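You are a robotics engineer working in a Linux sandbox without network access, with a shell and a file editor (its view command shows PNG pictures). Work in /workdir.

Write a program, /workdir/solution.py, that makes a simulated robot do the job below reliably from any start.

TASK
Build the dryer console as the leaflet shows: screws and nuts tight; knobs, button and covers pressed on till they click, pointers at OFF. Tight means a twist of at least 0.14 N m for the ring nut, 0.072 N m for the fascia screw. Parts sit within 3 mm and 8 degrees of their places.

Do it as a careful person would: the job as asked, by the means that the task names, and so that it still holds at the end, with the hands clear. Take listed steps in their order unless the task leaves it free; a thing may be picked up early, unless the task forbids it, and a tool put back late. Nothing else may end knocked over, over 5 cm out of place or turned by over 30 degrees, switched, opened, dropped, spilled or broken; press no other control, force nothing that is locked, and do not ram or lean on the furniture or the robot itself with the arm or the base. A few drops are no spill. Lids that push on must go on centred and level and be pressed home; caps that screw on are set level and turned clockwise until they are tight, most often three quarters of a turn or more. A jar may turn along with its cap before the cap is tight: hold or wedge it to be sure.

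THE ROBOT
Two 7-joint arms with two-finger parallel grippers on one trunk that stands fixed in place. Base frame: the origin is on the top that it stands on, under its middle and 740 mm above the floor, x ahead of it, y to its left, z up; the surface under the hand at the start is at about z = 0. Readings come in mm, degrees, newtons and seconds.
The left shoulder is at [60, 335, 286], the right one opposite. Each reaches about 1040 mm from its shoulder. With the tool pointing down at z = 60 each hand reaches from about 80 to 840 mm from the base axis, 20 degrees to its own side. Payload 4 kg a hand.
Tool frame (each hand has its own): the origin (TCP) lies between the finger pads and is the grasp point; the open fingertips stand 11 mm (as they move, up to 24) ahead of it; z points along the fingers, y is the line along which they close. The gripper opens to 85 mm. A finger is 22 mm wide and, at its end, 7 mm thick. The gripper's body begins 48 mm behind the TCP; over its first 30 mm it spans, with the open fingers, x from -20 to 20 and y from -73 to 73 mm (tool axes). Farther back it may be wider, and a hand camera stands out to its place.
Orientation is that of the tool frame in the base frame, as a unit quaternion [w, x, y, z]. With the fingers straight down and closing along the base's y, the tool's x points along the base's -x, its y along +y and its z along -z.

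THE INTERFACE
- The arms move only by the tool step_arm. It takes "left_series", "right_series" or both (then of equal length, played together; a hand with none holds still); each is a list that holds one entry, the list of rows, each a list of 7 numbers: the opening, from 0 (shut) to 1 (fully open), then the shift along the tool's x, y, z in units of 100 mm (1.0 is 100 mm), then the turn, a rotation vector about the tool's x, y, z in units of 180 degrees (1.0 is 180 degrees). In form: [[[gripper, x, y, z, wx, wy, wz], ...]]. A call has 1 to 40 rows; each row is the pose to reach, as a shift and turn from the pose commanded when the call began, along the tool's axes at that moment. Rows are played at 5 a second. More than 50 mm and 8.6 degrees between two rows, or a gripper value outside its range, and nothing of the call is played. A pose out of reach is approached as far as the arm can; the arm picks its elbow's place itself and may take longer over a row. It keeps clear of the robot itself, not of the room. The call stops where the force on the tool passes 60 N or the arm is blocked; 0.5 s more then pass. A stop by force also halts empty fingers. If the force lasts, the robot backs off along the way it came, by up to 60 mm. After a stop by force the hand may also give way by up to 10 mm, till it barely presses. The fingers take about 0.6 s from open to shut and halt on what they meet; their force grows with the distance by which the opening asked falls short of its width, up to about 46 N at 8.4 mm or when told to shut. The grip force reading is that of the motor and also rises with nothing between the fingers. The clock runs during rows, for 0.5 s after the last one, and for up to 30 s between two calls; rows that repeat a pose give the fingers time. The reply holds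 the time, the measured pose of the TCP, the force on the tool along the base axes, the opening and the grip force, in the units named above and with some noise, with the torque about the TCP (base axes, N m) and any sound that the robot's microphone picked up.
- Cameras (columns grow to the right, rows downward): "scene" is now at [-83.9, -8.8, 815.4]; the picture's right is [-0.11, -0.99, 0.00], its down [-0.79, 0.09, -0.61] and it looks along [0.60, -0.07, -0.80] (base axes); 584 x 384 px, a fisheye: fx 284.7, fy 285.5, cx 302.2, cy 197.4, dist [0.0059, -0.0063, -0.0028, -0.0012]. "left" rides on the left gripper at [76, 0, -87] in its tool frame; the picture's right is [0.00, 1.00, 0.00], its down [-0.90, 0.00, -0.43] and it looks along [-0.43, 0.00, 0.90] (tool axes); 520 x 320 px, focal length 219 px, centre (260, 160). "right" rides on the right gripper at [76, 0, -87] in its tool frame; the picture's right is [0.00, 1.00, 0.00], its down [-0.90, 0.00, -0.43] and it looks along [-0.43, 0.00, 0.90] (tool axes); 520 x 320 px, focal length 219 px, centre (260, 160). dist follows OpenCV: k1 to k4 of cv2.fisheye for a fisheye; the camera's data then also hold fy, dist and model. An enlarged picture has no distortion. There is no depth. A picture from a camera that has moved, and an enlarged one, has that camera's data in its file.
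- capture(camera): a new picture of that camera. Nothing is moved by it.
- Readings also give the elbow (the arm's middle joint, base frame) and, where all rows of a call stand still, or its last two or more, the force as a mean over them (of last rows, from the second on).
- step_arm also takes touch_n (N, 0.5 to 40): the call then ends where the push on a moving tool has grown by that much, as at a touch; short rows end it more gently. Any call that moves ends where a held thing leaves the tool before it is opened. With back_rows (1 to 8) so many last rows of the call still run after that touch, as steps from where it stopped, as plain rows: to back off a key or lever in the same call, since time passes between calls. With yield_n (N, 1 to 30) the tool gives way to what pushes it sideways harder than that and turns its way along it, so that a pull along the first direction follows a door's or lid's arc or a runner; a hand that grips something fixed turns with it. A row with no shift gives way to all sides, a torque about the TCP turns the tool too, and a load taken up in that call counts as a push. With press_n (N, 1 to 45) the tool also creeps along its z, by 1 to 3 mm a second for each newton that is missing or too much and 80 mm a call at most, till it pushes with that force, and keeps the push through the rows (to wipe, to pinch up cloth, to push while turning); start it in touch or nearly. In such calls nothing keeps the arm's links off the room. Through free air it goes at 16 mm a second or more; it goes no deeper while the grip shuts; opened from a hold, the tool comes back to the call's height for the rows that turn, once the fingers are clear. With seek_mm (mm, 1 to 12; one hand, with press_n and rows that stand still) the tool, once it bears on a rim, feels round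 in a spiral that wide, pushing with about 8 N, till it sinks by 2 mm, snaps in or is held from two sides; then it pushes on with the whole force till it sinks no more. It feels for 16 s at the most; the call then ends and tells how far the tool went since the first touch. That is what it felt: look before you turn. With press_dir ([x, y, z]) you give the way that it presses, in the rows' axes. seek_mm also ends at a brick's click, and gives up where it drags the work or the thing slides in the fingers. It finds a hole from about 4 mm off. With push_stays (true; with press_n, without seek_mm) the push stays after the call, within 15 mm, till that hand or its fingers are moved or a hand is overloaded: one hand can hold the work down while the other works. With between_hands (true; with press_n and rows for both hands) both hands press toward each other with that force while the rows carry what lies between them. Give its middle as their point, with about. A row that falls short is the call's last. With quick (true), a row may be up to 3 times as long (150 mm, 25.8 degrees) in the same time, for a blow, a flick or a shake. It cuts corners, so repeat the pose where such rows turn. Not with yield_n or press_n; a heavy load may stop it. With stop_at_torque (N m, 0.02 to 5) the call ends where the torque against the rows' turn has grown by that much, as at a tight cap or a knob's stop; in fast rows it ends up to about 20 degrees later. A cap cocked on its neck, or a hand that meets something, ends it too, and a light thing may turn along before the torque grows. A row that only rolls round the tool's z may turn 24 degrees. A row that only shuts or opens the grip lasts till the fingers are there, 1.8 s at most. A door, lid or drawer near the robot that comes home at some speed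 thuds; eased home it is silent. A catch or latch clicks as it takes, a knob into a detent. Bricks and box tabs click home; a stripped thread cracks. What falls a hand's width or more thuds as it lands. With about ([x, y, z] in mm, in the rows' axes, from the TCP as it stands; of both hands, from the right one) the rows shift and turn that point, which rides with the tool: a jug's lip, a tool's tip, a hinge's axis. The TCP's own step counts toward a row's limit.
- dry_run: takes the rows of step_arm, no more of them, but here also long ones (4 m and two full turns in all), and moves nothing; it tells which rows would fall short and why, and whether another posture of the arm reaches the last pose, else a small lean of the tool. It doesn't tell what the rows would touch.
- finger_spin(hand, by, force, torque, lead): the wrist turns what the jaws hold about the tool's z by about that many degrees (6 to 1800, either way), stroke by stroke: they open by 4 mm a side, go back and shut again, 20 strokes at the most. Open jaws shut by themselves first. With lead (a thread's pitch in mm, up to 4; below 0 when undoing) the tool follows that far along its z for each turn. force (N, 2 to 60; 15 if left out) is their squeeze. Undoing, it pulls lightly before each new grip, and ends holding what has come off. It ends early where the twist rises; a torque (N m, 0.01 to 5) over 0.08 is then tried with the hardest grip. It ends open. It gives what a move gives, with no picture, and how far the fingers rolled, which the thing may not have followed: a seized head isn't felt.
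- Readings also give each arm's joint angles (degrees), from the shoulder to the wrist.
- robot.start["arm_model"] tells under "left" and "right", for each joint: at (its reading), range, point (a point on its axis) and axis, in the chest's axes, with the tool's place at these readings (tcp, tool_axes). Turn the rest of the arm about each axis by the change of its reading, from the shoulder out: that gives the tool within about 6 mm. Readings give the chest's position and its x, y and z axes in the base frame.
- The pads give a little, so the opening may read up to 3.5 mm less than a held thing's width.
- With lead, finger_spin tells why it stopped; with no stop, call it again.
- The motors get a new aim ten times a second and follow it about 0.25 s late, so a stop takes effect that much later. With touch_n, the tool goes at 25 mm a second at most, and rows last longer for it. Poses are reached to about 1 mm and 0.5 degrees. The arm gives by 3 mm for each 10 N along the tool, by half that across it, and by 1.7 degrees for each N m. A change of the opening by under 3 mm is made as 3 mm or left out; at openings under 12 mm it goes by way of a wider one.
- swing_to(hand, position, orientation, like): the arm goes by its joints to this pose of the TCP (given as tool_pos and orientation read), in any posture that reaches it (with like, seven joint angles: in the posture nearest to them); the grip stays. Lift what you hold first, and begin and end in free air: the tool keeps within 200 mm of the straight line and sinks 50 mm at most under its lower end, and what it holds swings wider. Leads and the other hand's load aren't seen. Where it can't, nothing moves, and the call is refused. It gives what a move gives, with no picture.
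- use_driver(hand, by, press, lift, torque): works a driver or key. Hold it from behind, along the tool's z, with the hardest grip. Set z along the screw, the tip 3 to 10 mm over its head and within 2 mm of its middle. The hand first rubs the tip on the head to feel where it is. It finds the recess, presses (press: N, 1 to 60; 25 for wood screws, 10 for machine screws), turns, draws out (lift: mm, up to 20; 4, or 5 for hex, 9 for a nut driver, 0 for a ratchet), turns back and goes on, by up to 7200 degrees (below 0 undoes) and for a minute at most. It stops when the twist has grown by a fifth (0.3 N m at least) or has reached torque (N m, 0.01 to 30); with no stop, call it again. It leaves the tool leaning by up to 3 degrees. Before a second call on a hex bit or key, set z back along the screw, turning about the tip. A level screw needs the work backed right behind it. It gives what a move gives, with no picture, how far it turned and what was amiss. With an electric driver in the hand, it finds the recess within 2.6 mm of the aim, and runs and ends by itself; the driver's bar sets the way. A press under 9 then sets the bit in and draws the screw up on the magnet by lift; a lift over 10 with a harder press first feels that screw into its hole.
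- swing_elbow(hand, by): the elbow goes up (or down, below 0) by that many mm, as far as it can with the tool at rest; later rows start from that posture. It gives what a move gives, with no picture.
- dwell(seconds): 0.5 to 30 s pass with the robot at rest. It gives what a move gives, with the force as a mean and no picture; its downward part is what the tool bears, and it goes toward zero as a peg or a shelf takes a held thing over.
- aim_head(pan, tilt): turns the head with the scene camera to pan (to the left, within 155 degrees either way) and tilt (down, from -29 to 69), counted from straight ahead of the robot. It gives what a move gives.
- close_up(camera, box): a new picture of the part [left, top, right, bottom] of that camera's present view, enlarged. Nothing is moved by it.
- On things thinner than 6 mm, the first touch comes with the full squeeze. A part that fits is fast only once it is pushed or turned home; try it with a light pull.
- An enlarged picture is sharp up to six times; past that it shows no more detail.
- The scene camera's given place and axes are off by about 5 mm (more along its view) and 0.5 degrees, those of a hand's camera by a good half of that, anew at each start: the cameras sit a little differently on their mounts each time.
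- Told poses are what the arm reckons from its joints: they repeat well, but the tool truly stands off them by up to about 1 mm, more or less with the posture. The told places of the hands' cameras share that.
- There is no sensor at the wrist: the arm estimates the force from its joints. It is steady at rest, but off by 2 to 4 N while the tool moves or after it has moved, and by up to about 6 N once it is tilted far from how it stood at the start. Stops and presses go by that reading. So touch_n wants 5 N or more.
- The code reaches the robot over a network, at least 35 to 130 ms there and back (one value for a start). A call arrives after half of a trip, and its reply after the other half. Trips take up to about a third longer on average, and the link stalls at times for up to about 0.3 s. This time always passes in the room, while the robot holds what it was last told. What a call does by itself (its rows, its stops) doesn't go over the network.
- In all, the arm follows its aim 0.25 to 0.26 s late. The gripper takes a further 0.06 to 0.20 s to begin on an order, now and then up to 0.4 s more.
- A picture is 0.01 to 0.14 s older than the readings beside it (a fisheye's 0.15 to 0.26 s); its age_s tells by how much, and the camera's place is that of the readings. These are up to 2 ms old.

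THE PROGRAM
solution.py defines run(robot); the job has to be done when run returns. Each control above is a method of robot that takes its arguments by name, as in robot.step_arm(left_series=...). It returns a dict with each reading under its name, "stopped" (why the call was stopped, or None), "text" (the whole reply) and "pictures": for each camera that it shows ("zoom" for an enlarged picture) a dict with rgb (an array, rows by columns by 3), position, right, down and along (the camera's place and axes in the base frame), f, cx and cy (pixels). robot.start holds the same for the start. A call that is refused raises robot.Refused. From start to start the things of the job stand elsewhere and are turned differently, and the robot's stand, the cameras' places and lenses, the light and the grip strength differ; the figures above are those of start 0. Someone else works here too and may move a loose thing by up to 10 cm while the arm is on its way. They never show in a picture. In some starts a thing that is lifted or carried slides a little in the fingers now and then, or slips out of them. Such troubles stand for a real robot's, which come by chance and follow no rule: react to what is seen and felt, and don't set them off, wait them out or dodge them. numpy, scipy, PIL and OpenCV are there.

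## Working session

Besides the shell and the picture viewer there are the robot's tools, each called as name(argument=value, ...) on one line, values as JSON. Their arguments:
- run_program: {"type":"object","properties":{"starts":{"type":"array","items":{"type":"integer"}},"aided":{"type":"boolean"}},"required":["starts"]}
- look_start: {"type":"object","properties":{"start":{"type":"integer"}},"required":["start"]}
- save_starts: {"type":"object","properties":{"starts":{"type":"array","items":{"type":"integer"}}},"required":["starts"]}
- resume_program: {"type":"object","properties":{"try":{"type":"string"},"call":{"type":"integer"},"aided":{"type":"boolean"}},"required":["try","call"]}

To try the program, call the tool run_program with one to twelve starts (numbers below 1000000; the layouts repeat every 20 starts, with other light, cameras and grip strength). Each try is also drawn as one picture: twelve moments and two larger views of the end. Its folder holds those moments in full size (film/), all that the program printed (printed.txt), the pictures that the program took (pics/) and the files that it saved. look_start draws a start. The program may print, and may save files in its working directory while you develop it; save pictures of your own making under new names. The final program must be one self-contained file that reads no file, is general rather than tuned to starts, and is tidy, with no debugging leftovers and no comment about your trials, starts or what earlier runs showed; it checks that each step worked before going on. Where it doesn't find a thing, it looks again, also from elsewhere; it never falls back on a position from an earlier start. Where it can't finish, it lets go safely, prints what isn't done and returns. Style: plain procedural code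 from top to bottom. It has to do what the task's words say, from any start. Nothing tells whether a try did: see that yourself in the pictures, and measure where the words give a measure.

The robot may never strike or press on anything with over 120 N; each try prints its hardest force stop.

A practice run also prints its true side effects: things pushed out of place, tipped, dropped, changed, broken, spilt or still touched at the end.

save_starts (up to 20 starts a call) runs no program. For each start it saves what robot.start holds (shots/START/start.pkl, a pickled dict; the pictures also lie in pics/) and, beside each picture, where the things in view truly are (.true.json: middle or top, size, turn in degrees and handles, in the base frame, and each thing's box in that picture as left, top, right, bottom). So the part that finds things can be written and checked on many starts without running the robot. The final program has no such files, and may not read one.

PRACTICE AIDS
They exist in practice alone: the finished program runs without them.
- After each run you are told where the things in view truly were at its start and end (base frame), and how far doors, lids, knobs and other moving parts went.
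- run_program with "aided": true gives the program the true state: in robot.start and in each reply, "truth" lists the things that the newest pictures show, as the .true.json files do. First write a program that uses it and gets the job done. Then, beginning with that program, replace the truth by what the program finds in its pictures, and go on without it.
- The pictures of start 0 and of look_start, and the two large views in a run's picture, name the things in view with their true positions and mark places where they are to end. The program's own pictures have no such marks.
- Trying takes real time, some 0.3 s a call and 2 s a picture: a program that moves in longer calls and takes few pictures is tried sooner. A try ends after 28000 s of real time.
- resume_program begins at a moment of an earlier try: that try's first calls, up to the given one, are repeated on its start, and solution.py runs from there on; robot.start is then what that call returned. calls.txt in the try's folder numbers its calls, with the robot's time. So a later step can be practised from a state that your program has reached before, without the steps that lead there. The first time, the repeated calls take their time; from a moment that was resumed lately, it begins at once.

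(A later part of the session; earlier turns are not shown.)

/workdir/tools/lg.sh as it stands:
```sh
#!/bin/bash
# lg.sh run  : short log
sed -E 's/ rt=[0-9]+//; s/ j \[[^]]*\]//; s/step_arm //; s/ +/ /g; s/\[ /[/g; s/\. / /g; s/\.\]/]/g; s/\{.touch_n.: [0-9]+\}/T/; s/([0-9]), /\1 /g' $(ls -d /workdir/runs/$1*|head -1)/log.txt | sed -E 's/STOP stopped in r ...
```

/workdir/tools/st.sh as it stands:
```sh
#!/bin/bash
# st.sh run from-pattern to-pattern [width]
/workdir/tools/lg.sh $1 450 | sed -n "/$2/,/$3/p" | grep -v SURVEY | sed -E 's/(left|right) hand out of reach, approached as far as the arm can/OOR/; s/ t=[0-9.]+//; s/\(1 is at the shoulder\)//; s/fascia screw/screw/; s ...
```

run_program(starts=[0,3,4,6,8,9,10,11,12,13,14,15])

```text
start 0: the program ran to its end; ended at 1210 s after 618 calls; force stops 0; side effects: none; picture: runs/027_start0/film.png
truly, at the start (base frame, mm): console housing middle [508.0, -134.0, 17.0], turned 99.0 degrees; timer switch middle [632.0, -508.0, 32.0], turned 96.0 degrees; heat switch middle [560.0, -515.0, 32.0], turned 96.0 degrees; signal switch middle [704.0, -500.0, 32.0], turned 96.0 degrees; buzzer middle [697.0, -415.0, 17.0], turned 96.0 degrees; time display middle [623.0, -423.0, 21.0], turned 96.0 degrees; start switch middle [554.0, -431.0, 26.0], turned 96.0 degrees; console fascia middle [673.0, -126.0, 19.0], turned 93.0 degrees; ring nut middle [628.0, 233.0, 8.0], turned 95.0 degrees; control knob middle [632.0, 177.0, 17.0], turned 95.0 degrees; ring nut middle [562.0, 228.0, 8.0], turned 95.0 degrees; control knob middle [566.0, 171.0, 17.0], turned 95.0 degrees; ring nut middle [496.0, 223.0, 8.0], turned 95.0 degrees; control knob middle [501.0, 166.0, 17.0], turned 95.0 degrees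; start button middle [412.0, 203.0, 11.0], turned 38.0 degrees; fascia screw middle [304.0, 197.0, 4.0], turned -21.0 degrees
truly, at the end (base frame, mm): console housing middle [499.0, -131.0, 17.0], turned 98.0 degrees; time display middle [480.0, -25.0, 22.0], turned 99.0 degrees; console fascia middle [499.0, -130.0, 36.0], turned 99.0 degrees; ring nut middle [511.0, -212.0, 42.0], turned 48.0 degrees; control knob middle [511.0, -212.0, 53.0], turned 97.0 degrees; ring nut middle [501.0, -140.0, 42.0], turned 110.0 degrees; control knob middle [522.0, -285.0, 53.0], turned 97.0 degrees; ring nut middle [522.0, -284.0, 42.0], turned 51.0 degrees; control knob middle [501.0, -140.0, 53.0], turned 99.0 degrees; start button middle [475.0, 35.0, 47.0], turned 60.0 degrees; end cover middle [531.0, -341.0, 37.0], turned 97.0 degrees; end cover middle [468.0, 78.0, 37.0], turned 99.0 degrees; knob tray middle [503.0, 226.0, 9.0], turned 95.0 degrees; console screwdriver middle [518.0, 286.0, 19.0], turned -175.0 degrees; teal towel middle [301.0, 429.0, 20.0], its own corners [[378.0, 454.0, 3.0], [284.0, 351.0, 4.0], [164.0, 438.0, 3.0], [354.0, 534.0, 5.0]], 31% lying open; fascia rest middle [673.0, -126.0, 8.0], turned 93.0 degrees
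signal switch: it doesn't go into its place; trying again
The console is built.

start 3: the program ran to its end; ended at 584 s after 413 calls; force stops 0; side effects: none; picture: runs/027_start3/film.png
truly, at the start (base frame, mm): console housing middle [455.0, -302.0, 17.0], turned 88.0 degrees; timer switch middle [580.0, -703.0, 32.0], turned 89.0 degrees; heat switch middle [508.0, -702.0, 32.0], turned 89.0 degrees; signal switch middle [652.0, -704.0, 32.0], turned 89.0 degrees; buzzer middle [656.0, -619.0, 17.0], turned 89.0 degrees; time display middle [581.0, -618.0, 21.0], turned 89.0 degrees; start switch middle [512.0, -617.0, 26.0], turned 89.0 degrees; console fascia middle [589.0, -308.0, 19.0], turned 80.0 degrees; ring nut middle [682.0, 68.0, 8.0], turned 96.0 degrees; control knob middle [688.0, 12.0, 17.0], turned 96.0 degrees; ring nut middle [616.0, 61.0, 8.0], turned 96.0 degrees; control knob middle [622.0, 5.0, 17.0], turned 96.0 degrees; ring nut middle [551.0, 54.0, 8.0], turned 96.0 degrees; control knob middle [557.0, -2.0, 17.0], turned 96.0 degrees; start button middle [456.0, 45.0, 11.0], turned -177.0 degrees; fascia screw middle [424.0, 76.0, 8.0], turned -75.0 degrees
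truly, at the end (base frame, mm): console housing middle [455.0, -301.0, 17.0], turned 88.0 degrees; signal switch middle [451.0, -310.0, 33.0], turned 88.0 degrees; time display middle [457.0, -193.0, 22.0], turned 88.0 degrees; start switch middle [462.0, -133.0, 27.0], turned 88.0 degrees; console fascia middle [456.0, -300.0, 36.0], turned 87.0 degrees; ring nut middle [682.0, 68.0, 8.0], turned 96.0 degrees; control knob middle [688.0, 12.0, 17.0], turned 96.0 degrees; ring nut middle [616.0, 61.0, 8.0], turned 96.0 degrees; control knob middle [622.0, 5.0, 17.0], turned 96.0 degrees; ring nut middle [551.0, 54.0, 8.0], turned 96.0 degrees; control knob middle [557.0, -2.0, 17.0], turned 96.0 degrees; start button middle [456.0, 45.0, 11.0], turned -177.0 degrees; fascia screw middle [446.0, -513.0, 35.0], turned -156.0 degrees; fascia screw middle [461.0, -158.0, 41.0], turned 37.0 degrees; end cover middle [442.0, -601.0, 13.0], turned 177.0 degrees; fascia rest middle [589.0, -308.0, 8.0], turned 80.0 degrees
Stopped: the fascia screw can't be fitted. Not done: fascia screw, ring nut, ring nut, ring nut, start button, control knob, control knob, control knob, end cover, end cover.

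start 4: the program ran to its end; ended at 1124 s after 534 calls; force stops 0; side effects: none; picture: runs/027_start4/film.png
truly, at the start (base frame, mm): console housing middle [470.0, -258.0, 17.0], turned 80.0 degrees; timer switch middle [590.0, -651.0, 32.0], turned 90.0 degrees; heat switch middle [518.0, -651.0, 32.0], turned 90.0 degrees; signal switch middle [662.0, -651.0, 32.0], turned 90.0 degrees; buzzer middle [664.0, -566.0, 17.0], turned 90.0 degrees; time display middle [589.0, -566.0, 21.0], turned 90.0 degrees; start switch middle [520.0, -566.0, 26.0], turned 90.0 degrees; console fascia middle [671.0, -253.0, 19.0], turned 98.0 degrees; ring nut middle [671.0, 91.0, 8.0], turned 88.0 degrees; control knob middle [669.0, 34.0, 17.0], turned 88.0 degrees; ring nut middle [605.0, 93.0, 8.0], turned 88.0 degrees; control knob middle [603.0, 36.0, 17.0], turned 88.0 degrees; ring nut middle [539.0, 96.0, 8.0], turned 88.0 degrees; control knob middle [537.0, 39.0, 17.0], turned 88.0 degrees; fascia screw middle [475.0, 95.0, 8.0], turned -60.0 degrees; end cover middle [432.0, -648.0, 15.0], turned 90.0 degrees
truly, at the end (base frame, mm): console housing middle [467.0, -256.0, 17.0], turned 79.0 degrees; time display middle [484.0, -149.0, 22.0], turned 79.0 degrees; console fascia middle [467.0, -255.0, 36.0], turned 80.0 degrees; ring nut middle [452.0, -337.0, 42.0], turned 52.0 degrees; control knob middle [439.0, -408.0, 53.0], turned 79.0 degrees; ring nut middle [439.0, -408.0, 42.0], turned 27.0 degrees; control knob middle [452.0, -336.0, 53.0], turned 76.0 degrees; ring nut middle [466.0, -265.0, 42.0], turned 12.0 degrees; control knob middle [466.0, -265.0, 53.0], turned 75.0 degrees; start button middle [498.0, -91.0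, 47.0], turned -138.0 degrees; fascia screw middle [429.0, -464.0, 35.0], turned -150.0 degrees; end cover middle [506.0, -47.0, 37.0], turned 79.0 degrees; fascia screw middle [506.0, -47.0, 35.0], turned 70.0 degrees; knob tray middle [546.0, 99.0, 9.0], turned 88.0 degrees; console screwdriver middle [568.0, 156.0, 19.0], turned 178.0 degrees; teal towel middle [371.0, 315.0, 20.0], its own corners [[450.0, 333.0, 3.0], [346.0, 240.0, 4.0], [235.0, 339.0, 3.0], [434.0, 415.0, 5.0]], 31% lying open
The console is built.

start 6: the program ran to its end; ended at 764 s after 762 calls; force stops 0; side effects: none; picture: runs/027_start6/film.png
truly, at the start (base frame, mm): console housing middle [503.0, -254.0, 17.0], turned 92.0 degrees; timer switch middle [599.0, -660.0, 32.0], turned 91.0 degrees; heat switch middle [527.0, -661.0, 32.0], turned 91.0 degrees; signal switch middle [671.0, -659.0, 32.0], turned 91.0 degrees; buzzer middle [673.0, -574.0, 17.0], turned 91.0 degrees; time display middle [598.0, -575.0, 21.0], turned 91.0 degrees; start switch middle [529.0, -575.0, 26.0], turned 91.0 degrees; console fascia middle [660.0, -247.0, 19.0], turned 97.0 degrees; ring nut middle [636.0, 119.0, 8.0], turned 89.0 degrees; control knob middle [635.0, 63.0, 17.0], turned 89.0 degrees; ring nut middle [570.0, 121.0, 8.0], turned 89.0 degrees; control knob middle [569.0, 64.0, 17.0], turned 89.0 degrees; ring nut middle [504.0, 122.0, 8.0], turned 89.0 degrees; control knob middle [503.0, 65.0, 17.0], turned 89.0 degrees; start button middle [440.0, 69.0, 11.0], turned 89.0 degrees; fascia screw middle [415.0, -43.0, 4.0], turned -37.0 degrees
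truly, at the end (base frame, mm): console housing middle [503.0, -255.0, 17.0], turned 93.0 degrees; timer switch middle [507.0, -410.0, 33.0], turned 93.0 degrees; heat switch middle [504.0, -337.0, 33.0], turned 93.0 degrees; signal switch middle [500.0, -264.0, 33.0], turned 93.0 degrees; time display middle [495.0, -147.0, 22.0], turned 93.0 degrees; start switch middle [495.0, -87.0, 27.0], turned 94.0 degrees; console fascia middle [503.0, -254.0, 36.0], turned 93.0 degrees; ring nut middle [636.0, 119.0, 8.0], turned 89.0 degrees; control knob middle [635.0, 63.0, 17.0], turned 89.0 degrees; ring nut middle [570.0, 121.0, 8.0], turned 89.0 degrees; control knob middle [569.0, 64.0, 17.0], turned 89.0 degrees; ring nut middle [504.0, 122.0, 8.0], turned 89.0 degrees; control knob middle [503.0, 65.0, 17.0], turned 89.0 degrees; start button middle [440.0, 69.0, 11.0], turned 89.0 degrees; fascia screw middle [512.0, -466.0, 35.0], turned 94.0 degrees; end cover middle [441.0, -658.0, 15.0], turned 91.0 degrees
fascia screw: it doesn't go into its place; trying again
fascia screw: no grip on it is free; trying again
fascia screw: the fingers came down on something; trying again
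fascia screw: the fingers came down on something; trying again
fascia screw: no grip on it is free; trying again
fascia screw: the fingers came down on something; trying again
fascia screw: the fingers came down on something; trying again
fascia screw: no grip on it is free; trying again
fascia screw: it isn't where it was; trying again
fascia screw: no grip on it is free; trying again
fascia screw: no grip on it is free; trying again
Stopped: the fascia screw can't be fitted. Not done: fascia screw, ring nut, ring nut, ring nut, start button, control knob, control knob, control knob, end cover, end cover.

start 8: the program ran to its end; ended at 1229 s after 605 calls; force stops 0; side effects: none; picture: runs/027_start8/film.png
truly, at the start (base frame, mm): console housing middle [498.0, -133.0, 17.0], turned 91.0 degrees; timer switch middle [594.0, -521.0, 32.0], turned 93.0 degrees; heat switch middle [522.0, -524.0, 32.0], turned 93.0 degrees; signal switch middle [666.0, -518.0, 32.0], turned 93.0 degrees; buzzer middle [665.0, -433.0, 17.0], turned 93.0 degrees; time display middle [590.0, -436.0, 21.0], turned 93.0 degrees; start switch middle [521.0, -439.0, 26.0], turned 93.0 degrees; console fascia middle [644.0, -132.0, 19.0], turned 92.0 degrees; ring nut middle [617.0, 260.0, 8.0], turned 95.0 degrees; control knob middle [622.0, 203.0, 17.0], turned 95.0 degrees; ring nut middle [551.0, 255.0, 8.0], turned 95.0 degrees; control knob middle [556.0, 198.0, 17.0], turned 95.0 degrees; ring nut middle [485.0, 249.0, 8.0], turned 95.0 degrees; control knob middle [490.0, 192.0, 17.0], turned 95.0 degrees; start button middle [378.0, 166.0, 11.0], turned 108.0 degrees; fascia screw middle [383.0, 98.0, 4.0], turned 50.0 degrees
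truly, at the end (base frame, mm): console housing middle [494.0, -131.0, 17.0], turned 90.0 degrees; timer switch middle [492.0, -286.0, 33.0], turned 90.0 degrees; heat switch middle [492.0, -213.0, 33.0], turned 89.0 degrees; signal switch middle [491.0, -140.0, 33.0], turned 89.0 degrees; time display middle [490.0, -23.0, 22.0], turned 90.0 degrees; start switch middle [493.0, 37.0, 27.0], turned 91.0 degrees; console fascia middle [494.0, -130.0, 36.0], turned 90.0 degrees; control knob middle [495.0, -213.0, 53.0], turned 92.0 degrees; ring nut middle [495.0, -213.0, 42.0], turned 105.0 degrees; control knob middle [495.0, -286.0, 53.0], turned 88.0 degrees; ring nut middle [495.0, -286.0, 42.0], turned 29.0 degrees; control knob middle [494.0, -140.0, 53.0], turned 92.0 degrees; start button middle [493.0, 37.0, 47.0], turned 5.0 degrees; end cover middle [493.0, 81.0, 37.0], turned 89.0 degrees; knob tray middle [492.0, 254.0, 9.0], turned 94.0 degrees; console screwdriver middle [508.0, 313.0, 19.0], turned -176.0 degrees
fascia screw: it doesn't go into its place; trying again
The console is built.

start 9: the program ran to its end; ended at 1133 s after 547 calls; force stops 0; side effects: none; picture: runs/027_start9/film.png
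truly, at the start (base frame, mm): console housing middle [464.0, -285.0, 17.0], turned 93.0 degrees; timer switch middle [598.0, -673.0, 32.0], turned 92.0 degrees; heat switch middle [526.0, -675.0, 32.0], turned 92.0 degrees; signal switch middle [670.0, -671.0, 32.0], turned 92.0 degrees; buzzer middle [670.0, -586.0, 17.0], turned 92.0 degrees; time display middle [595.0, -588.0, 21.0], turned 92.0 degrees; start switch middle [526.0, -590.0, 26.0], turned 92.0 degrees; console fascia middle [631.0, -241.0, 19.0], turned 96.0 degrees; ring nut middle [650.0, 95.0, 8.0], turned 92.0 degrees; control knob middle [652.0, 38.0, 17.0], turned 92.0 degrees; ring nut middle [584.0, 93.0, 8.0], turned 92.0 degrees; control knob middle [586.0, 36.0, 17.0], turned 92.0 degrees; ring nut middle [518.0, 91.0, 8.0], turned 92.0 degrees; control knob middle [520.0, 34.0, 17.0], turned 92.0 degrees; start button middle [404.0, 17.0, 11.0], turned 97.0 degrees; fascia screw middle [259.0, -34.0, 4.0], turned -76.0 degrees
truly, at the end (base frame, mm): console housing middle [464.0, -284.0, 17.0], turned 92.0 degrees; time display middle [456.0, -176.0, 22.0], turned 92.0 degrees; console fascia middle [462.0, -283.0, 36.0], turned 92.0 degrees; ring nut middle [469.0, -438.0, 42.0], turned 77.0 degrees; control knob middle [469.0, -439.0, 53.0], turned 93.0 degrees; ring nut middle [466.0, -365.0, 42.0], turned 41.0 degrees; control knob middle [466.0, -366.0, 53.0], turned 91.0 degrees; ring nut middle [464.0, -293.0, 42.0], turned 32.0 degrees; control knob middle [464.0, -293.0, 53.0], turned 93.0 degrees; start button middle [457.0, -116.0, 47.0], turned -26.0 degrees; fascia screw middle [456.0, -72.0, 35.0], turned 80.0 degrees; end cover middle [456.0, -72.0, 37.0],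 turned 92.0 degrees; knob tray middle [525.0, 94.0, 9.0], turned 92.0 degrees; fascia rest middle [631.0, -241.0, 8.0], turned 96.0 degrees; console screwdriver middle [543.0, 153.0, 19.0], turned -178.0 degrees; teal towel middle [341.0, 295.0, 20.0], its own corners [[420.0, 314.0, 3.0], [317.0, 219.0, 4.0], [205.0, 317.0, 3.0], [403.0, 395.0, 5.0]], 31% lying open
The console is built.

start 10: the program ran to its end; ended at 2015 s after 1487 calls; force stops 0; side effects: none; picture: runs/027_start10/film.png
truly, at the start (base frame, mm): console housing middle [468.0, -112.0, 17.0], turned 97.0 degrees; timer switch middle [636.0, -495.0, 32.0], turned 95.0 degrees; heat switch middle [564.0, -502.0, 32.0], turned 95.0 degrees; signal switch middle [707.0, -488.0, 32.0], turned 95.0 degrees; buzzer middle [702.0, -403.0, 17.0], turned 95.0 degrees; time display middle [628.0, -410.0, 21.0], turned 95.0 degrees; start switch middle [559.0, -417.0, 26.0], turned 95.0 degrees; console fascia middle [663.0, -100.0, 19.0], turned 86.0 degrees; ring nut middle [636.0, 259.0, 8.0], turned 95.0 degrees; control knob middle [641.0, 202.0, 17.0], turned 95.0 degrees; ring nut middle [571.0, 253.0, 8.0], turned 95.0 degrees; control knob middle [575.0, 196.0, 17.0], turned 95.0 degrees; ring nut middle [505.0, 248.0, 8.0], turned 95.0 degrees; control knob middle [510.0, 191.0, 17.0], turned 95.0 degrees; start button middle [395.0, 227.0, 11.0], turned 106.0 degrees; end cover middle [478.0, -507.0, 15.0], turned 95.0 degrees
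truly, at the end (base frame, mm): console housing middle [468.0, -113.0, 17.0], turned 97.0 degrees; timer switch middle [485.0, -267.0, 33.0], turned 97.0 degrees; heat switch middle [475.0, -194.0, 33.0], turned 97.0 degrees; signal switch middle [466.0, -122.0, 33.0], turned 98.0 degrees; time display middle [452.0, -6.0, 22.0], turned 97.0 degrees; start switch middle [447.0, 54.0, 27.0], turned 97.0 degrees; console fascia middle [468.0, -113.0, 36.0], turned 97.0 degrees; ring nut middle [571.0, 253.0, 8.0], turned 95.0 degrees; control knob middle [575.0, 196.0, 17.0], turned 95.0 degrees; ring nut middle [505.0, 248.0, 8.0], turned 95.0 degrees; control knob middle [510.0, 191.0, 17.0], turned 95.0 degrees; start button middle [395.0, 227.0, 11.0], turned 106.0 degrees; fascia screw middle [273.0, 161.0, 4.0], turned 111.0 degrees; end cover middle [478.0, -507.0, 15.0], turned 95.0 degrees; fascia screw middle [495.0, -323.0, 35.0], turned -100.0 degrees; end cover middle [471.0, -423.0, 15.0], turned 95.0 degrees
timer switch: it isn't where it was; trying again
fascia screw: it can't be lined up; trying again
fascia screw: it can't be lined up; trying again
fascia screw: it can't be lined up; trying again
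fascia screw: it can't be lined up; trying again
fascia screw: it can't be lined up; trying again
fascia screw: it can't be lined up; trying again
fascia screw: it can't be lined up; trying again
fascia screw: it can't be lined up; trying again
fascia screw: it can't be lined up; trying again
fascia screw: it can't be lined up; trying again
fascia screw: it can't be lined up; trying again
fascia screw: it can't be lined up; trying again
Stopped: the fascia screw can't be fitted. Not done: fascia screw, ring nut, ring nut, ring nut, start button, control knob, control knob, control knob, end cover, end cover.

start 11: the program ran to its end; ended at 1066 s after 507 calls; force stops 0; side effects: none; picture: runs/027_start11/film.png
truly, at the start (base frame, mm): console housing middle [469.0, -152.0, 17.0], turned 97.0 degrees; timer switch middle [595.0, -550.0, 32.0], turned 92.0 degrees; heat switch middle [524.0, -553.0, 32.0], turned 92.0 degrees; signal switch middle [667.0, -547.0, 32.0], turned 92.0 degrees; buzzer middle [667.0, -462.0, 17.0], turned 92.0 degrees; time display middle [592.0, -465.0, 21.0], turned 92.0 degrees; start switch middle [523.0, -468.0, 26.0], turned 92.0 degrees; console fascia middle [615.0, -139.0, 19.0], turned 85.0 degrees; ring nut middle [646.0, 200.0, 8.0], turned 89.0 degrees; control knob middle [645.0, 143.0, 17.0], turned 89.0 degrees; ring nut middle [580.0, 201.0, 8.0], turned 89.0 degrees; control knob middle [579.0, 144.0, 17.0], turned 89.0 degrees; ring nut middle [514.0, 201.0, 8.0], turned 89.0 degrees; control knob middle [513.0, 144.0, 17.0], turned 89.0 degrees; start button middle [442.0, 150.0, 11.0], turned 3.0 degrees; end cover middle [437.0, -553.0, 15.0], turned 92.0 degrees
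truly, at the end (base frame, mm): console housing middle [467.0, -148.0, 17.0], turned 96.0 degrees; time display middle [452.0, -41.0, 22.0], turned 96.0 degrees; console fascia middle [467.0, -148.0, 36.0], turned 96.0 degrees; ring nut middle [468.0, -157.0, 42.0], turned 88.0 degrees; control knob middle [485.0, -302.0, 53.0], turned 96.0 degrees; ring nut middle [477.0, -230.0, 42.0], turned 35.0 degrees; control knob middle [476.0, -230.0, 53.0], turned 95.0 degrees; ring nut middle [484.0, -302.0, 42.0], turned 42.0 degrees; control knob middle [468.0, -157.0, 53.0], turned 95.0 degrees; start button middle [448.0, 19.0, 47.0], turned 69.0 degrees; fascia screw middle [491.0, -359.0, 35.0], turned -69.0 degrees; end cover middle [491.0, -359.0, 37.0], turned 96.0 degrees; end cover middle [444.0, 62.0, 37.0], turned 97.0 degrees; knob tray middle [521.0, 204.0, 9.0], turned 89.0 degrees; console screwdriver middle [542.0, 262.0, 19.0], turned 179.0 degrees; fascia rest middle [615.0, -139.0, 8.0], turned 85.0 degrees
The console is built.

start 12: the program ran to its end; ended at 893 s after 735 calls; force stops 0; side effects: none; picture: runs/027_start12/film.png
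truly, at the start (base frame, mm): console housing middle [536.0, -218.0, 17.0], turned 100.0 degrees; timer switch middle [653.0, -593.0, 32.0], turned 96.0 degrees; heat switch middle [581.0, -601.0, 32.0], turned 96.0 degrees; signal switch middle [724.0, -585.0, 32.0], turned 96.0 degrees; buzzer middle [718.0, -500.0, 17.0], turned 96.0 degrees; time display middle [643.0, -509.0, 21.0], turned 96.0 degrees; start switch middle [575.0, -517.0, 26.0], turned 96.0 degrees; console fascia middle [671.0, -200.0, 19.0], turned 98.0 degrees; ring nut middle [656.0, 154.0, 8.0], turned 99.0 degrees; control knob middle [665.0, 98.0, 17.0], turned 99.0 degrees; ring nut middle [591.0, 143.0, 8.0], turned 99.0 degrees; control knob middle [600.0, 87.0, 17.0], turned 99.0 degrees; ring nut middle [526.0, 133.0, 8.0], turned 99.0 degrees; control knob middle [535.0, 76.0, 17.0], turned 99.0 degrees; start button middle [435.0, 55.0, 11.0], turned 147.0 degrees; end cover middle [496.0, -608.0, 15.0], turned 96.0 degrees
truly, at the end (base frame, mm): console housing middle [536.0, -217.0, 17.0], turned 100.0 degrees; timer switch middle [559.0, -371.0, 33.0], turned 100.0 degrees; time display middle [515.0, -111.0, 22.0], turned 100.0 degrees; start switch middle [507.0, -52.0, 27.0], turned 99.0 degrees; console fascia middle [535.0, -216.0, 36.0], turned 100.0 degrees; control knob middle [665.0, 98.0, 17.0], turned 99.0 degrees; ring nut middle [591.0, 143.0, 8.0], turned 99.0 degrees; control knob middle [600.0, 87.0, 17.0], turned 99.0 degrees; ring nut middle [526.0, 133.0, 8.0], turned 99.0 degrees; control knob middle [535.0, 76.0, 17.0], turned 99.0 degrees; start button middle [435.0, 55.0, 11.0], turned 147.0 degrees; fascia screw middle [571.0, -426.0, 35.0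], turned -109.0 degrees; end cover middle [496.0, -608.0, 15.0], turned 96.0 degrees; end cover middle [453.0, -477.0, 13.0], turned 25.0 degrees; switch tray middle [598.0, -554.0, 6.0], turned 96.0 degrees; teal towel middle [318.0, 348.0, 20.0], its own corners [[394.0, 374.0, 3.0], [301.0, 270.0, 4.0], [180.0, 357.0, 3.0], [369.0, 454.0, 5.0]], 31% lying open
fascia screw: no grip on it is free; trying again
fascia screw: no grip on it is free; trying again
fascia screw: no grip on it is free; trying again
fascia screw: no grip on it is free; trying again
fascia screw: no grip on it is free; trying again
fascia screw: no grip on it is free; trying again
fascia screw: no grip on it is free; trying again
fascia screw: no grip on it is free; trying again
fascia screw: no grip on it is free; trying again
fascia screw: no grip on it is free; trying again
fascia screw: no grip on it is free; trying again
fascia screw: no grip on it is free; trying again
Stopped: the fascia screw can't be fitted. Not done: fascia screw, ring nut, ring nut, ring nut, start button, control knob, control knob, control knob, end cover, end cover.

start 13: the program ran to its end; ended at 459 s after 319 calls; force stops 0; side effects: none; picture: runs/027_start13/film.png
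truly, at the start (base frame, mm): console housing middle [530.0, -250.0, 17.0], turned 88.0 degrees; timer switch middle [645.0, -651.0, 32.0], turned 92.0 degrees; heat switch middle [573.0, -653.0, 32.0], turned 92.0 degrees; signal switch middle [717.0, -649.0, 32.0], turned 92.0 degrees; buzzer middle [717.0, -564.0, 17.0], turned 92.0 degrees; time display middle [642.0, -566.0, 21.0], turned 92.0 degrees; start switch middle [573.0, -568.0, 26.0], turned 92.0 degrees; console fascia middle [665.0, -247.0, 19.0], turned 86.0 degrees; ring nut middle [671.0, 100.0, 8.0], turned 92.0 degrees; control knob middle [673.0, 43.0, 17.0], turned 92.0 degrees; ring nut middle [605.0, 98.0, 8.0], turned 92.0 degrees; control knob middle [607.0, 41.0, 17.0], turned 92.0 degrees; ring nut middle [539.0, 96.0, 8.0], turned 92.0 degrees; control knob middle [541.0, 39.0, 17.0], turned 92.0 degrees; start button middle [465.0, 109.0, 11.0], turned -112.0 degrees; end cover middle [487.0, -653.0, 15.0], turned 92.0 degrees
truly, at the end (base frame, mm): console housing middle [526.0, -251.0, 17.0], turned 89.0 degrees; timer switch middle [519.0, -406.0, 33.0], turned 89.0 degrees; heat switch middle [521.0, -333.0, 33.0], turned 89.0 degrees; signal switch middle [523.0, -260.0, 33.0], turned 89.0 degrees; time display middle [528.0, -143.0, 26.0], turned 89.0 degrees; start switch middle [573.0, -568.0, 26.0], turned 92.0 degrees; console fascia middle [665.0, -247.0, 19.0], turned 86.0 degrees; control knob middle [673.0, 43.0, 17.0], turned 92.0 degrees; control knob middle [607.0, 41.0, 17.0], turned 92.0 degrees; ring nut middle [539.0, 96.0, 8.0], turned 92.0 degrees; control knob middle [541.0, 39.0, 17.0], turned 92.0 degrees; start button middle [465.0, 109.0, 11.0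], turned -112.0 degrees; end cover middle [487.0, -653.0, 15.0], turned 92.0 degrees; fascia screw middle [321.0, 13.0, 4.0], turned -136.0 degrees; end cover middle [443.0, -547.0, 13.0], turned -166.0 degrees; switch tray middle [594.0, -608.0, 6.0], turned 92.0 degrees
time display: it doesn't go into its place; trying again
time display: it isn't where it was; trying again
Stopped: no time display is to be seen. Not done: time display, start switch, fascia, fascia screw, fascia screw, ring nut, ring nut, ring nut, start button, control knob, control knob, control knob, end cover, end cover.

start 14: the program ran to its end; ended at 1027 s after 488 calls; force stops 0; side effects: none; picture: runs/027_start14/film.png
truly, at the start (base frame, mm): console housing middle [505.0, -261.0, 17.0], turned 96.0 degrees; timer switch middle [647.0, -658.0, 32.0], turned 95.0 degrees; heat switch middle [576.0, -664.0, 32.0], turned 95.0 degrees; signal switch middle [719.0, -651.0, 32.0], turned 95.0 degrees; buzzer middle [714.0, -566.0, 17.0], turned 95.0 degrees; time display middle [640.0, -573.0, 21.0], turned 95.0 degrees; start switch middle [571.0, -580.0, 26.0], turned 95.0 degrees; console fascia middle [652.0, -258.0, 19.0], turned 102.0 degrees; ring nut middle [577.0, 127.0, 8.0], turned 102.0 degrees; control knob middle [590.0, 72.0, 17.0], turned 102.0 degrees; ring nut middle [513.0, 113.0, 8.0], turned 102.0 degrees; control knob middle [525.0, 58.0, 17.0], turned 102.0 degrees; ring nut middle [448.0, 99.0, 8.0], turned 102.0 degrees; control knob middle [461.0, 43.0, 17.0], turned 102.0 degrees; start button middle [373.0, 8.0, 11.0], turned -163.0 degrees; end cover middle [490.0, -669.0, 15.0], turned 95.0 degrees
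truly, at the end (base frame, mm): console housing middle [501.0, -259.0, 17.0], turned 95.0 degrees; time display middle [488.0, -152.0, 22.0], turned 95.0 degrees; console fascia middle [501.0, -258.0, 36.0], turned 95.0 degrees; ring nut middle [516.0, -413.0, 42.0], turned 56.0 degrees; control knob middle [516.0, -414.0, 53.0], turned 98.0 degrees; ring nut middle [509.0, -341.0, 42.0], turned 58.0 degrees; control knob middle [502.0, -268.0, 53.0], turned 95.0 degrees; ring nut middle [502.0, -268.0, 42.0], turned 52.0 degrees; control knob middle [509.0, -341.0, 53.0], turned 96.0 degrees; start button middle [486.0, -92.0, 47.0], turned 98.0 degrees; end cover middle [482.0, -48.0, 37.0], turned 96.0 degrees; knob tray middle [455.0, 103.0, 9.0], turned 102.0 degrees; console screwdriver middle [462.0, 164.0, 19.0], turned -168.0 degrees; fascia rest middle [652.0, -258.0, 8.0], turned 102.0 degrees; dryer console leaflet middle [242.0, -300.0, 133.0], turned 93.0 degrees; teal towel middle [303.0, 288.0, 20.0], its own corners [[381.0, 313.0, 3.0], [286.0, 210.0, 4.0], [166.0, 298.0, 3.0], [356.0, 393.0, 5.0]], 31% lying open
The console is built.

start 15: the program ran to its end; ended at 1180 s after 1278 calls; force stops 0; side effects: none; picture: runs/027_start15/film.png
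truly, at the start (base frame, mm): console housing middle [474.0, -169.0, 17.0], turned 87.0 degrees; timer switch middle [609.0, -561.0, 32.0], turned 91.0 degrees; heat switch middle [537.0, -562.0, 32.0], turned 91.0 degrees; signal switch middle [681.0, -559.0, 32.0], turned 91.0 degrees; buzzer middle [682.0, -474.0, 17.0], turned 91.0 degrees; time display middle [607.0, -476.0, 21.0], turned 91.0 degrees; start switch middle [538.0, -477.0, 26.0], turned 91.0 degrees; console fascia middle [609.0, -188.0, 19.0], turned 90.0 degrees; ring nut middle [667.0, 179.0, 8.0], turned 87.0 degrees; control knob middle [664.0, 122.0, 17.0], turned 87.0 degrees; ring nut middle [601.0, 182.0, 8.0], turned 87.0 degrees; control knob middle [598.0, 126.0, 17.0], turned 87.0 degrees; ring nut middle [535.0, 186.0, 8.0], turned 87.0 degrees; control knob middle [532.0, 129.0, 17.0], turned 87.0 degrees; start button middle [413.0, 218.0, 11.0], turned 121.0 degrees; fascia screw middle [474.0, 181.0, 8.0], turned -147.0 degrees
truly, at the end (base frame, mm): console housing middle [473.0, -168.0, 17.0], turned 87.0 degrees; timer switch middle [461.0, -322.0, 33.0], turned 87.0 degrees; heat switch middle [465.0, -249.0, 33.0], turned 87.0 degrees; signal switch middle [470.0, -176.0, 33.0], turned 87.0 degrees; time display middle [476.0, -59.0, 22.0], turned 87.0 degrees; start switch middle [483.0, 0.0, 27.0], turned 87.0 degrees; console fascia middle [473.0, -166.0, 36.0], turned 87.0 degrees; ring nut middle [667.0, 179.0, 8.0], turned 87.0 degrees; control knob middle [664.0, 122.0, 17.0], turned 87.0 degrees; ring nut middle [601.0, 182.0, 8.0], turned 87.0 degrees; control knob middle [598.0, 126.0, 17.0], turned 87.0 degrees; ring nut middle [535.0, 186.0, 8.0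], turned 87.0 degrees; control knob middle [532.0, 129.0, 17.0], turned 87.0 degrees; start button middle [413.0, 218.0, 11.0], turned 121.0 degrees; end cover middle [451.0, -561.0, 15.0], turned 91.0 degrees; end cover middle [449.0, -473.0, 15.0], turned 90.0 degrees
timer switch: it isn't where it was; trying again
fascia screw: it isn't where it was; trying again
fascia screw: it can't be lined up; trying again
fascia screw: it can't be lined up; trying again
fascia screw: it isn't where it was; trying again
fascia screw: it can't be lined up; trying again
fascia screw: it can't be lined up; trying again
fascia screw: no grip on it is free; trying again
fascia screw: it can't be lined up; trying again
fascia screw: no grip on it is free; trying again
fascia screw: no grip on it is free; trying again
fascia screw: no grip on it is free; trying again
fascia screw: it isn't where it was; trying again
Stopped: the fascia screw can't be fitted. Not done: fascia screw, fascia screw, ring nut, ring nut, ring nut, start button, control knob, control knob, control knob, end cover, end cover.
```

```bash
cd /workdir; grep -l -E "leant|hardest press" runs/027_*/log.txt; for s in 3 6 10 12 15; do echo "#### $s"; tools/st.sh 027_start$s "== step 7" "== step 9" 130 | grep -E "plan|MISHAP|== step" | uniq | head -14; done
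```

```text
#### 3
== step 7 screw call 202
 plan right w 14.7 hand [420 89 29 288 -0 -0] target [-212 0 28 0 0 140] 0.1s
 plan right w 20.7 hand [421 89 29 282 -0 -0] target [-212 0 28 0 0 140] 0.0s
== step 8 screw call 241
 plan right w 20.7 hand [253 -45 27 300 -21 -12] target [150 0 40 0 -76 0] 0.1s
 plan right w 20.7 hand [252 -45 27 300 -21 -12] target [150 0 40 0 -76 0] 0.1s
 plan right w 20.7 hand [461 -156 63 270 0 -0] target [150 0 40 0 -76 0] 0.2s
 plan right w 20.7 hand [460 -154 63 264 0 -0] target [150 0 40 0 -76 0] 0.2s
 plan right w 20.7 hand [461 -155 63 264 0 -0] target [150 0 40 0 -76 0] 0.2s
 plan right w 20.7 hand [460 -155 63 264 0 -0] target [150 0 40 0 -76 0] 0.2s
 plan right w 20.7 hand [460 -155 63 270 0 -0] target [150 0 40 0 -76 0] 0.2s
 plan right w 20.7 hand [460 -154 63 270 0 -0] target [150 0 40 0 -76 0] 0.2s
 plan right w 20.7 hand [462 -155 63 270 0 -0] target [150 0 40 0 -76 0] 0.2s
 plan right w 20.7 hand [461 -155 63 270 0 -0] target [150 0 40 0 -76 0] 0.2s
#### 6
== step 7 screw call 150
 plan right w 20.7 hand [413 -30 25 276 -0 -0] target [-212 0 28 0 0 140] 0.0s
 plan right w 20.7 hand [413 -31 25 276 -0 -0] target [-212 0 28 0 0 140] 0.0s
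== step 8 screw call 194
 plan right w 20.7 hand [262 -33 26 228 -9 8] target [150 0 40 0 -76 0] 0.0s
 plan right w 20.7 hand [262 -32 26 222 -8 9] target [150 0 40 0 -76 0] 0.0s
 plan left w 20.7 hand [496 -125 63 90 0 -0] target [212 0 28 0 0 -40] 0.0s
 plan left w 20.7 hand [494 -124 63 84 0 -0] target [212 0 28 0 0 -10] 0.0s
!! MISHAP it doesn't go into its place
!! MISHAP no grip on it is free
 plan left w 20.7 hand [546 -24 25 186 -0 0] target [212 0 28 0 0 -40] 0.0s
 plan left w 20.7 hand [546 -28 25 168 0 0] target [212 0 28 0 0 -40] 0.0s
!! MISHAP the fingers came down on something
 plan left w 20.7 hand [546 -28 25 168 0 0] target [212 0 28 0 0 -40] 0.0s
#### 10
== step 7 screw call 161
 plan left w 14.7 hand [324 184 25 84 -0 0] target [150 0 40 0 -76 0] 0.0s
 plan left w 14.7 hand [325 184 25 84 -0 0] target [150 0 40 0 -76 0] 0.0s
 plan right w 20.7 hand [453 16 63 96 0 0] target [-212 0 28 0 0 150] 0.1s
 plan right w 20.7 hand [452 17 63 276 0 0] target [-212 0 28 0 0 170] 0.1s
 plan right w 20.7 hand [454 15 63 102 0 0] target [-212 0 28 0 0 150] 0.1s
 plan right w 20.7 hand [452 15 63 96 0 0] target [-212 0 28 0 0 180] 0.1s
== step 8 screw call 228
 plan left w 20.7 hand [267 152 25 246 0 -0] target [212 0 28 0 0 0] 0.0s
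!! MISHAP it can't be lined up
 plan left w 20.7 hand [265 152 25 240 0 -0] target [212 0 28 0 0 -20] 0.0s
 plan left w 20.7 hand [266 152 25 240 0 -0] target [212 0 28 0 0 -20] 0.0s
!! MISHAP it can't be lined up
 plan left w 20.7 hand [265 152 25 240 0 -0] target [212 0 28 0 0 -20] 0.0s
#### 12
== step 7 screw call 161
 plan right w 20.7 hand [310 130 25 96 0 0] target [-212 0 28 0 0 140] 0.0s
 plan right w 20.7 hand [310 129 25 96 0 0] target [-212 0 28 0 0 140] 0.0s
== step 8 screw call 204
!! MISHAP no grip on it is free
#### 15
== step 7 screw call 243
 plan right w 20.7 hand [483 188 29 216 -0 0] target [-212 0 28 0 0 140] 0.1s
 plan right w 20.7 hand [484 187 29 210 -0 0] target [-212 0 28 0 0 140] 0.0s
!! MISHAP it isn't where it was
 plan right w 20.7 hand [295 107 25 282 0 0] target [-212 0 28 0 0 180] 0.0s
 plan right w 20.7 hand [296 105 25 282 0 0] target [-212 0 28 0 0 180] 0.0s
!! MISHAP it can't be lined up
 plan right w 20.7 hand [295 107 25 282 0 0] target [-212 0 28 0 0 150] 0.0s
 plan right w 20.7 hand [298 106 25 288 0 0] target [-212 0 28 0 0 150] 0.0s
!! MISHAP it can't be lined up
 plan right w 14.7 hand [554 96 29 180 0 0] target [-212 0 28 0 0 160] 0.0s
!! MISHAP it isn't where it was
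 plan right w 20.7 hand [296 106 25 288 0 0] target [-212 0 28 0 0 180] 0.0s
 plan right w 20.7 hand [297 104 25 288 0 0] target [-212 0 28 0 0 180] 0.0s
```

```bash
cd /workdir && tools/st.sh 027_start10 "== step 8" "MISHAP" 150 | head -32; tools/st.sh 027_start15 "== step 7" "lined up" 150 | grep -A12 "travel<line_up" | grep -E "fit" | head -8
```

```text
== step 8 screw call 228
 plan left w 20.7 hand [267 152 25 246 0 -0] target [212 0 28 0 0 0] 0.0s
229 travel<approach l 11 [267.0 151.7 71.0] F [-1.1 -1.3 0.9] w 20.9 0.0 
 speck v049 [272 162 4] q=0.69 [275 168.8 1.7 43.5 -66.9 55.6]
 plan left w 20.7 hand [267 152 25 246 0 -0] target [212 0 28 0 0 0] 0.0s
231 take l 1 [267.4 151.8 44.0] F [-0.4 0.0 0.9] w 20.9 0.0 
232 feel_down<take l 1 T [268.3 151.2 24.0] F [-1.0 -0.7 2.1] w 21.2 0.3 TOUCH 
233 take l 1 [268.4 151.2 24.1] F [-0.4 -1.5 0.5] w 8.7 51.0 
234 travel<travel l 17 [439.5 112.4 149.6] F [-0.7 -1.1 -0.4] w 8.7 51.0 
235 swing<travel swing_to l [440.3 113.5 150.1] F [-0.6 -0.8 0.7] w 8.7 50.3 
236 swing<travel swing_to l [440.0 114.1 150.2] F [0.7 -1.1 0.9] w 8.7 50.6 
237 travel<line_up l 2 [440.0 113.8 86.5] F [1.3 -0.7 0.7] w 8.7 50.3 
 fit v050 screw q=0.45 [442.2 97.6 62.8 1.3 -0.9 97.4] d [0.3 0.1 -0.3 -0 1.3 0.1] 
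 fit v050 screw q=0.31 [440.3 111.8 76.2 11.1 -9.4 97 ] d [-9.3 0 -13.7 -0 12.7 0 ] W
 fit v050 housing q=0.65 [467.1 -110.8 0.5 0.1 0.2 97 ] d [2.8 0.6 0.1 0.2 0.1 -0.2] 
239 feel_down<line_up l 1 T [439.3 116.5 70.7] F [1.6 -1.1 0.4] w 8.7 50.8 TOUCH 
240 stand_up<travel l 2 [439.4 116.8 150.6] F [0.4 -0.3 0.5] w 8.7 50.5 
241 swing<stand_up swing_to l [439.6 117.1 150.9] F [-0.7 -0.4 -0.8] w 8.7 50.4 
242 swing<stand_up swing_to l [439.2 116.5 150.8] F [-2.0 0.4 0.5] w 8.7 50.7 
243 travel<survey l 8 [399.4 116.9 310.6] F [0.4 -0.7 0.8] w 8.7 50.7 
249 travel<travel l 7 [439.5 117.2 148.9] F [-1.1 -0.3 -0.5] w 8.7 51.3 
250 swing<travel swing_to l [439.3 117.4 149.9] F [-0.3 0.0 -1.0] w 8.7 50.9 
251 swing<travel swing_to l [439.1 117.5 150.1] F [2.1 -1.1 0.1] w 8.7 50.7 
252 travel<line_up l 2 [439.6 116.4 85.4] F [0.5 0.1 1.0] w 8.7 50.7 
 fit v051 screw q=0.42 [441.6 99.2 61.8 0.2 -0.3 97 ] d [0.1 0.1 -0.2 -0 0.4 0.1] 
 fit v051 screw q=0.43 [441.5 100.4 61.3 -0.2 0 97 ] d [0.9 0.1 -1.4 -0 0 0.1] W
 fit v051 housing q=0.52 [466.9 -111.3 0 0.1 0.1 97 ] d [-0.4 -0 -0.1 0.1 0 -0 ] 
254 feel_down<line_up l 1 T [439.1 115.7 70.9] F [0.1 -0.5 0.9] w 8.7 50.9 TOUCH 
255 stand_up<travel l 2 [438.1 116.6 150.3] F [1.3 -0.7 0.4] w 8.7 51.4 
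256 swing<stand_up swing_to l [437.6 116.7 150.8] F [-0.1 -0.9 0.1] w 8.7 51.4 
257 swing<stand_up swing_to l [437.9 116.6 150.5] F [-1.5 -0.2 0.3] w 8.7 50.7 
258 travel<survey l 8 [401.1 99.7 310.8] F [-2.2 -1.0 0.7] w 8.7 50.5 
 fit v050 screw q=0.62 [460.4 -379.2 62 -0.7 -0.7 -133.4] d [0.2 0 0.2 -0 -0.8 -0.1] 
 fit v050 housing q=0.57 [472.7 -165.9 -2 0.1 0.2 86.9] d [2.7 -0.5 -1.9 0.2 0 0.2] 
 fit v051 screw q=0.54 [460.6 -378.2 40.2 -2.3 -0.7 -132.8] d [-0.1 -0 0.1 0 -1.6 0 ] 
 fit v051 housing q=0.57 [473 -165.5 -1.8 0.1 0.1 86.8] d [0.4 0 -1.7 0.2 0 -0.1] 
 fit v052 screw q=0.69 [460.8 -376.2 32.8 0.2 0.7 -133.4] d [0 -0.1 0.3 -0.2 0.2 -0 ] 
 fit v053 housing q=0.64 [470.9 -166.1 0 -0 -0 86.9] d [-0.8 1.8 0 -0 -0 0.1] 
 fit v053 screw q=0.27 [454.9 -380.5 32.9 0.1 -0 -133.1] d [5 -1.4 -0.1 0 0 -0 ] 
 fit v067 screw q=0.44 [459.2 -378 61.5 -0.4 -0.1 -93.1] d [0.6 0 -0.2 -0 0.2 0.1] 
```

```bash
cd /workdir && sed -n '/== step 8/,/MISHAP/p' runs/027_start10/log.txt | grep -E "^(237|239|252|254) " | cut -c1-330; tools/st.sh 027_start15 "== step 7" "lined up" 150 | grep -vE "speck|swing|survey|travel<travel" | sed -n '6,40p'; cat tools/mv.py
```

```text
237 t=435.4 rt=1279 travel<line_up step_arm l 2  [440.0, 113.8, 86.5] F [1.3, -0.7, 0.7] w 8.7 50.3 j [-14, 63, 0, 121, -85, 75, 4] 
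239 t=437.4 rt=1291 feel_down<line_up step_arm l 1 {'touch_n': 7} [439.3, 116.5, 70.7] F [1.6, -1.1, 0.4] w 8.7 50.8 j [-14, 65, 0, 120, -84, 75, 5] STOP stopped in row 1 (left hand): the force on the tool changed by as much as was asked; the commanded pose now lies on the row's line, as far along as th
252 t=456.0 rt=1346 travel<line_up step_arm l 2  [439.6, 116.4, 85.4] F [0.5, 0.1, 1.0] w 8.7 50.7 j [-15, 64, -1, 121, -84, 75, 4] 
254 t=457.9 rt=1358 feel_down<line_up step_arm l 1 {'touch_n': 7} [439.1, 115.7, 70.9] F [0.1, -0.5, 0.9] w 8.7 50.9 j [-14, 65, -1, 120, -84, 74, 5] STOP stopped in row 1 (left hand): the force on the tool changed by as much as was asked; the commanded pose now lies on the row's line, as far along as th
248 feel_down<take r 1 T [483.9 187.4 28.5] F [-1.9 -1.6 4.1] w 20.3 0.0 
249 take r 1 [483.9 186.7 28.5] F [-0.1 -0.6 3.6] w 8.7 40.1 
254 travel<line_up r 2 [448.6 -391.5 86.7] F [-0.8 -0.5 0.4] w 8.7 39.9 
 fit v050 screw q=0.62 [460.4 -379.2 62 -0.7 -0.7 -133.4] d [0.2 0 0.2 -0 -0.8 -0.1] 
 fit v050 housing q=0.57 [472.7 -165.9 -2 0.1 0.2 86.9] d [2.7 -0.5 -1.9 0.2 0 0.2] 
256 feel_down<line_up r 1 T [449.4 -390.7 64.4] F [-1.4 -2.0 0.2] w 8.7 39.8 
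 fit v051 screw q=0.54 [460.6 -378.2 40.2 -2.3 -0.7 -132.8] d [-0.1 -0 0.1 0 -1.6 0 ] 
 fit v051 housing q=0.57 [473 -165.5 -1.8 0.1 0.1 86.8] d [0.4 0 -1.7 0.2 0 -0.1] 
258 lower r 1 [449.8 -391.3 63.4] F [-1.1 -1.2 -0.5] w 8.7 39.7 
259 feel_down<lower r 1 T [449.0 -389.5 56.1] F [-0.3 -1.1 -0.9] w 8.7 39.5 TOUCH 
 fit v052 screw q=0.69 [460.8 -376.2 32.8 0.2 0.7 -133.4] d [0 -0.1 0.3 -0.2 0.2 -0 ] 
261 release r 2 [448.9 -389.5 56.2] F [-1.3 -1.0 -1.2] w 16.7 0.1 
262 release r 2 [448.9 -390.0 101.2] F [-0.1 -1.2 -3.6] w 16.7 0.1 
 fit v053 housing q=0.64 [470.9 -166.1 0 -0 -0 86.9] d [-0.8 1.8 0 -0 -0 0.1] 
 fit v053 screw q=0.27 [454.9 -380.5 32.9 0.1 -0 -133.1] d [5 -1.4 -0.1 0 0 -0 ] 
 fit v053 screw q=0.42 [450.2 -384.1 28.8 1.7 -2.4 -133.1] d [10.9 -2.4 -4.2 2.3 0.5 -0 ] W
!! MISHAP it isn't where it was
264 back_off<back_off r 1 [448.6 -389.9 115.1] F [-0.6 -1.6 -3.1] w 16.7 0.1 
265 stand_up<travel r 1 [448.6 -389.5 149.3] F [-0.7 -1.0 -2.9] w 16.7 0.1 
 fit v054 post q=0.24 [572.8 -52.9 4 -0 0 0 ] d [3.8 2.1 0 -0 0 0 ] W
 fit v055 post q=0.28 [572.3 -307.6 4 -0 -0 0 ] d [3.3 2.4 -0 -0 -0 0 ] W
 fit v056 post q=0.28 [572.3 -307.5 4 0 -0 0 ] d [5.3 -6.5 -0 0 -0 0 ] W
 fit v057 post q=0.18 [598.9 -73.9 4 0 0 -0 ] d [5.9 -10.9 -0 0 0 -0 ] W
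 fit v058 post q=0.00 [478.3 -465.4 4 0 0 0 ] d [1.3 -9.4 0 0 0 0 ] W
 fit v059 post q=0.23 [572.6 -53.4 4 -0 -0 0 ] d [4.6 -7.4 -0 -0 -0 0 ] W
 fit v060 post q=0.18 [144.9 -480 4 -0 -0 -0 ] d [-5.1 -3 0 -0 -0 -0 ] W
 fit v061 post q=0.20 [602 -304.7 4 0 -0 0 ] d [7 13.3 0 0 -0 0 ] W
 fit v062 post q=0.26 [162.4 -806 4 -0 0 -0 ] d [1.4 10 -0 -0 0 -0 ] W
 fit v063 post q=0.22 [629.7 -304.6 4 -0 -0 0 ] d [6.7 -9.6 0 -0 -0 0 ] W
 fit v064 post q=0.20 [600.6 -304.7 4 0 0 0 ] d [5.6 -12.7 -0 0 0 0 ] W
 fit v065 post q=0.23 [600.5 -332.3 4 -0 -0 0 ] d [3.5 3.7 0 -0 -0 0 ] W
 plan right w 20.7 hand [295 107 25 282 0 0] target [-212 0 28 0 0 180] 0.0s
287 travel<approach r 19 [291.7 106.8 70.1] F [-0.7 -0.4 0.5] w 20.7 0.1 
 plan right w 20.7 hand [296 105 25 282 0 0] target [-212 0 28 0 0 180] 0.0s
289 take r 1 [295.8 104.8 44.4] F [0.0 -1.5 0.6] w 20.7 0.0 
import sys; sys.path.insert(0,'/workdir/tools')
from sv import *
np.set_printoptions(precision=2,suppress=True,linewidth=170)
def moves(d):
    f=open(d+'/moves.pkl','rb'); out=[]
    while True:
        try: out.append(pickle.load(f))
        except EOFError: return out
def P(r,h):
    READINGS.update(r); return tool(h)
def table(pat):
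  rows=[]
  for d in sorted(glob.glob(f'/workdir/runs/{pat}*')):
    cmd={};meas={};prevcmd={}
    for n,name,h,k,r in moves(d):
        if name in('close_up','capture'): continue
        m=P(r,h)
        if name=='step_arm' and h in cmd and not r['stopped'] and 'out of reach' not in r['text']:
            rel=as_pose(np.array(k[h+'_series'][0][-1][1:])*[100,100,100,180,180,180])
            c=cmd[h]@rel; goal=meas[h]@rel
            rows.append(dict(d=d,n=n,h=h,step=c[:3,3]-cmd[h][:3,3],e0=meas[h][:3,3]-cmd[h][:3,3],e=m[:3,3]-c[:3,3],eg=m[:3,3]-goal[:3,3],rows=len(k[h+'_series'][0]),T='touch_n' in k,z=m[2,3],F=r[h+'_force']))
            cmd[h]=c
        else: cmd[h]=m
        meas[h]=m
  return rows
if __name__=='__main__':
    rows=table(sys.argv[1])
    for r in rows[60:100]: print(r['n'],r['h'][0],r['rows'],'T' if r['T'] else ' ',r['step'].round(1),'e',r['e'].round(1),'eg',r['eg'].round(1))
    for nm,f in (('long',lambda r:np.linalg.norm(r['step'][:2])>30),('vert',lambda r:np.linalg.norm(r['step'][:2])<5 and abs(r['step'][2])>8 and not r['T']),('vertT',lambda r:np.linalg.norm(r['step'][:2])<5 and abs(r['step'][2])>8 and r['T']),('small',lambda r:0<np.linalg.norm(r['step'])<5)):
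        s=[r for r in rows if f(r)]
        print(nm,len(s),'e',np.std([r['e'] for r in s],0),'eg',np.std([r['eg'] for r in s],0), 'mean eg',np.mean([r['eg'] for r in s],0))
    print([r['stopped'] for n,name,h,k,r in moves('/workdir/runs/025_start0') if r['stopped']][0])
```

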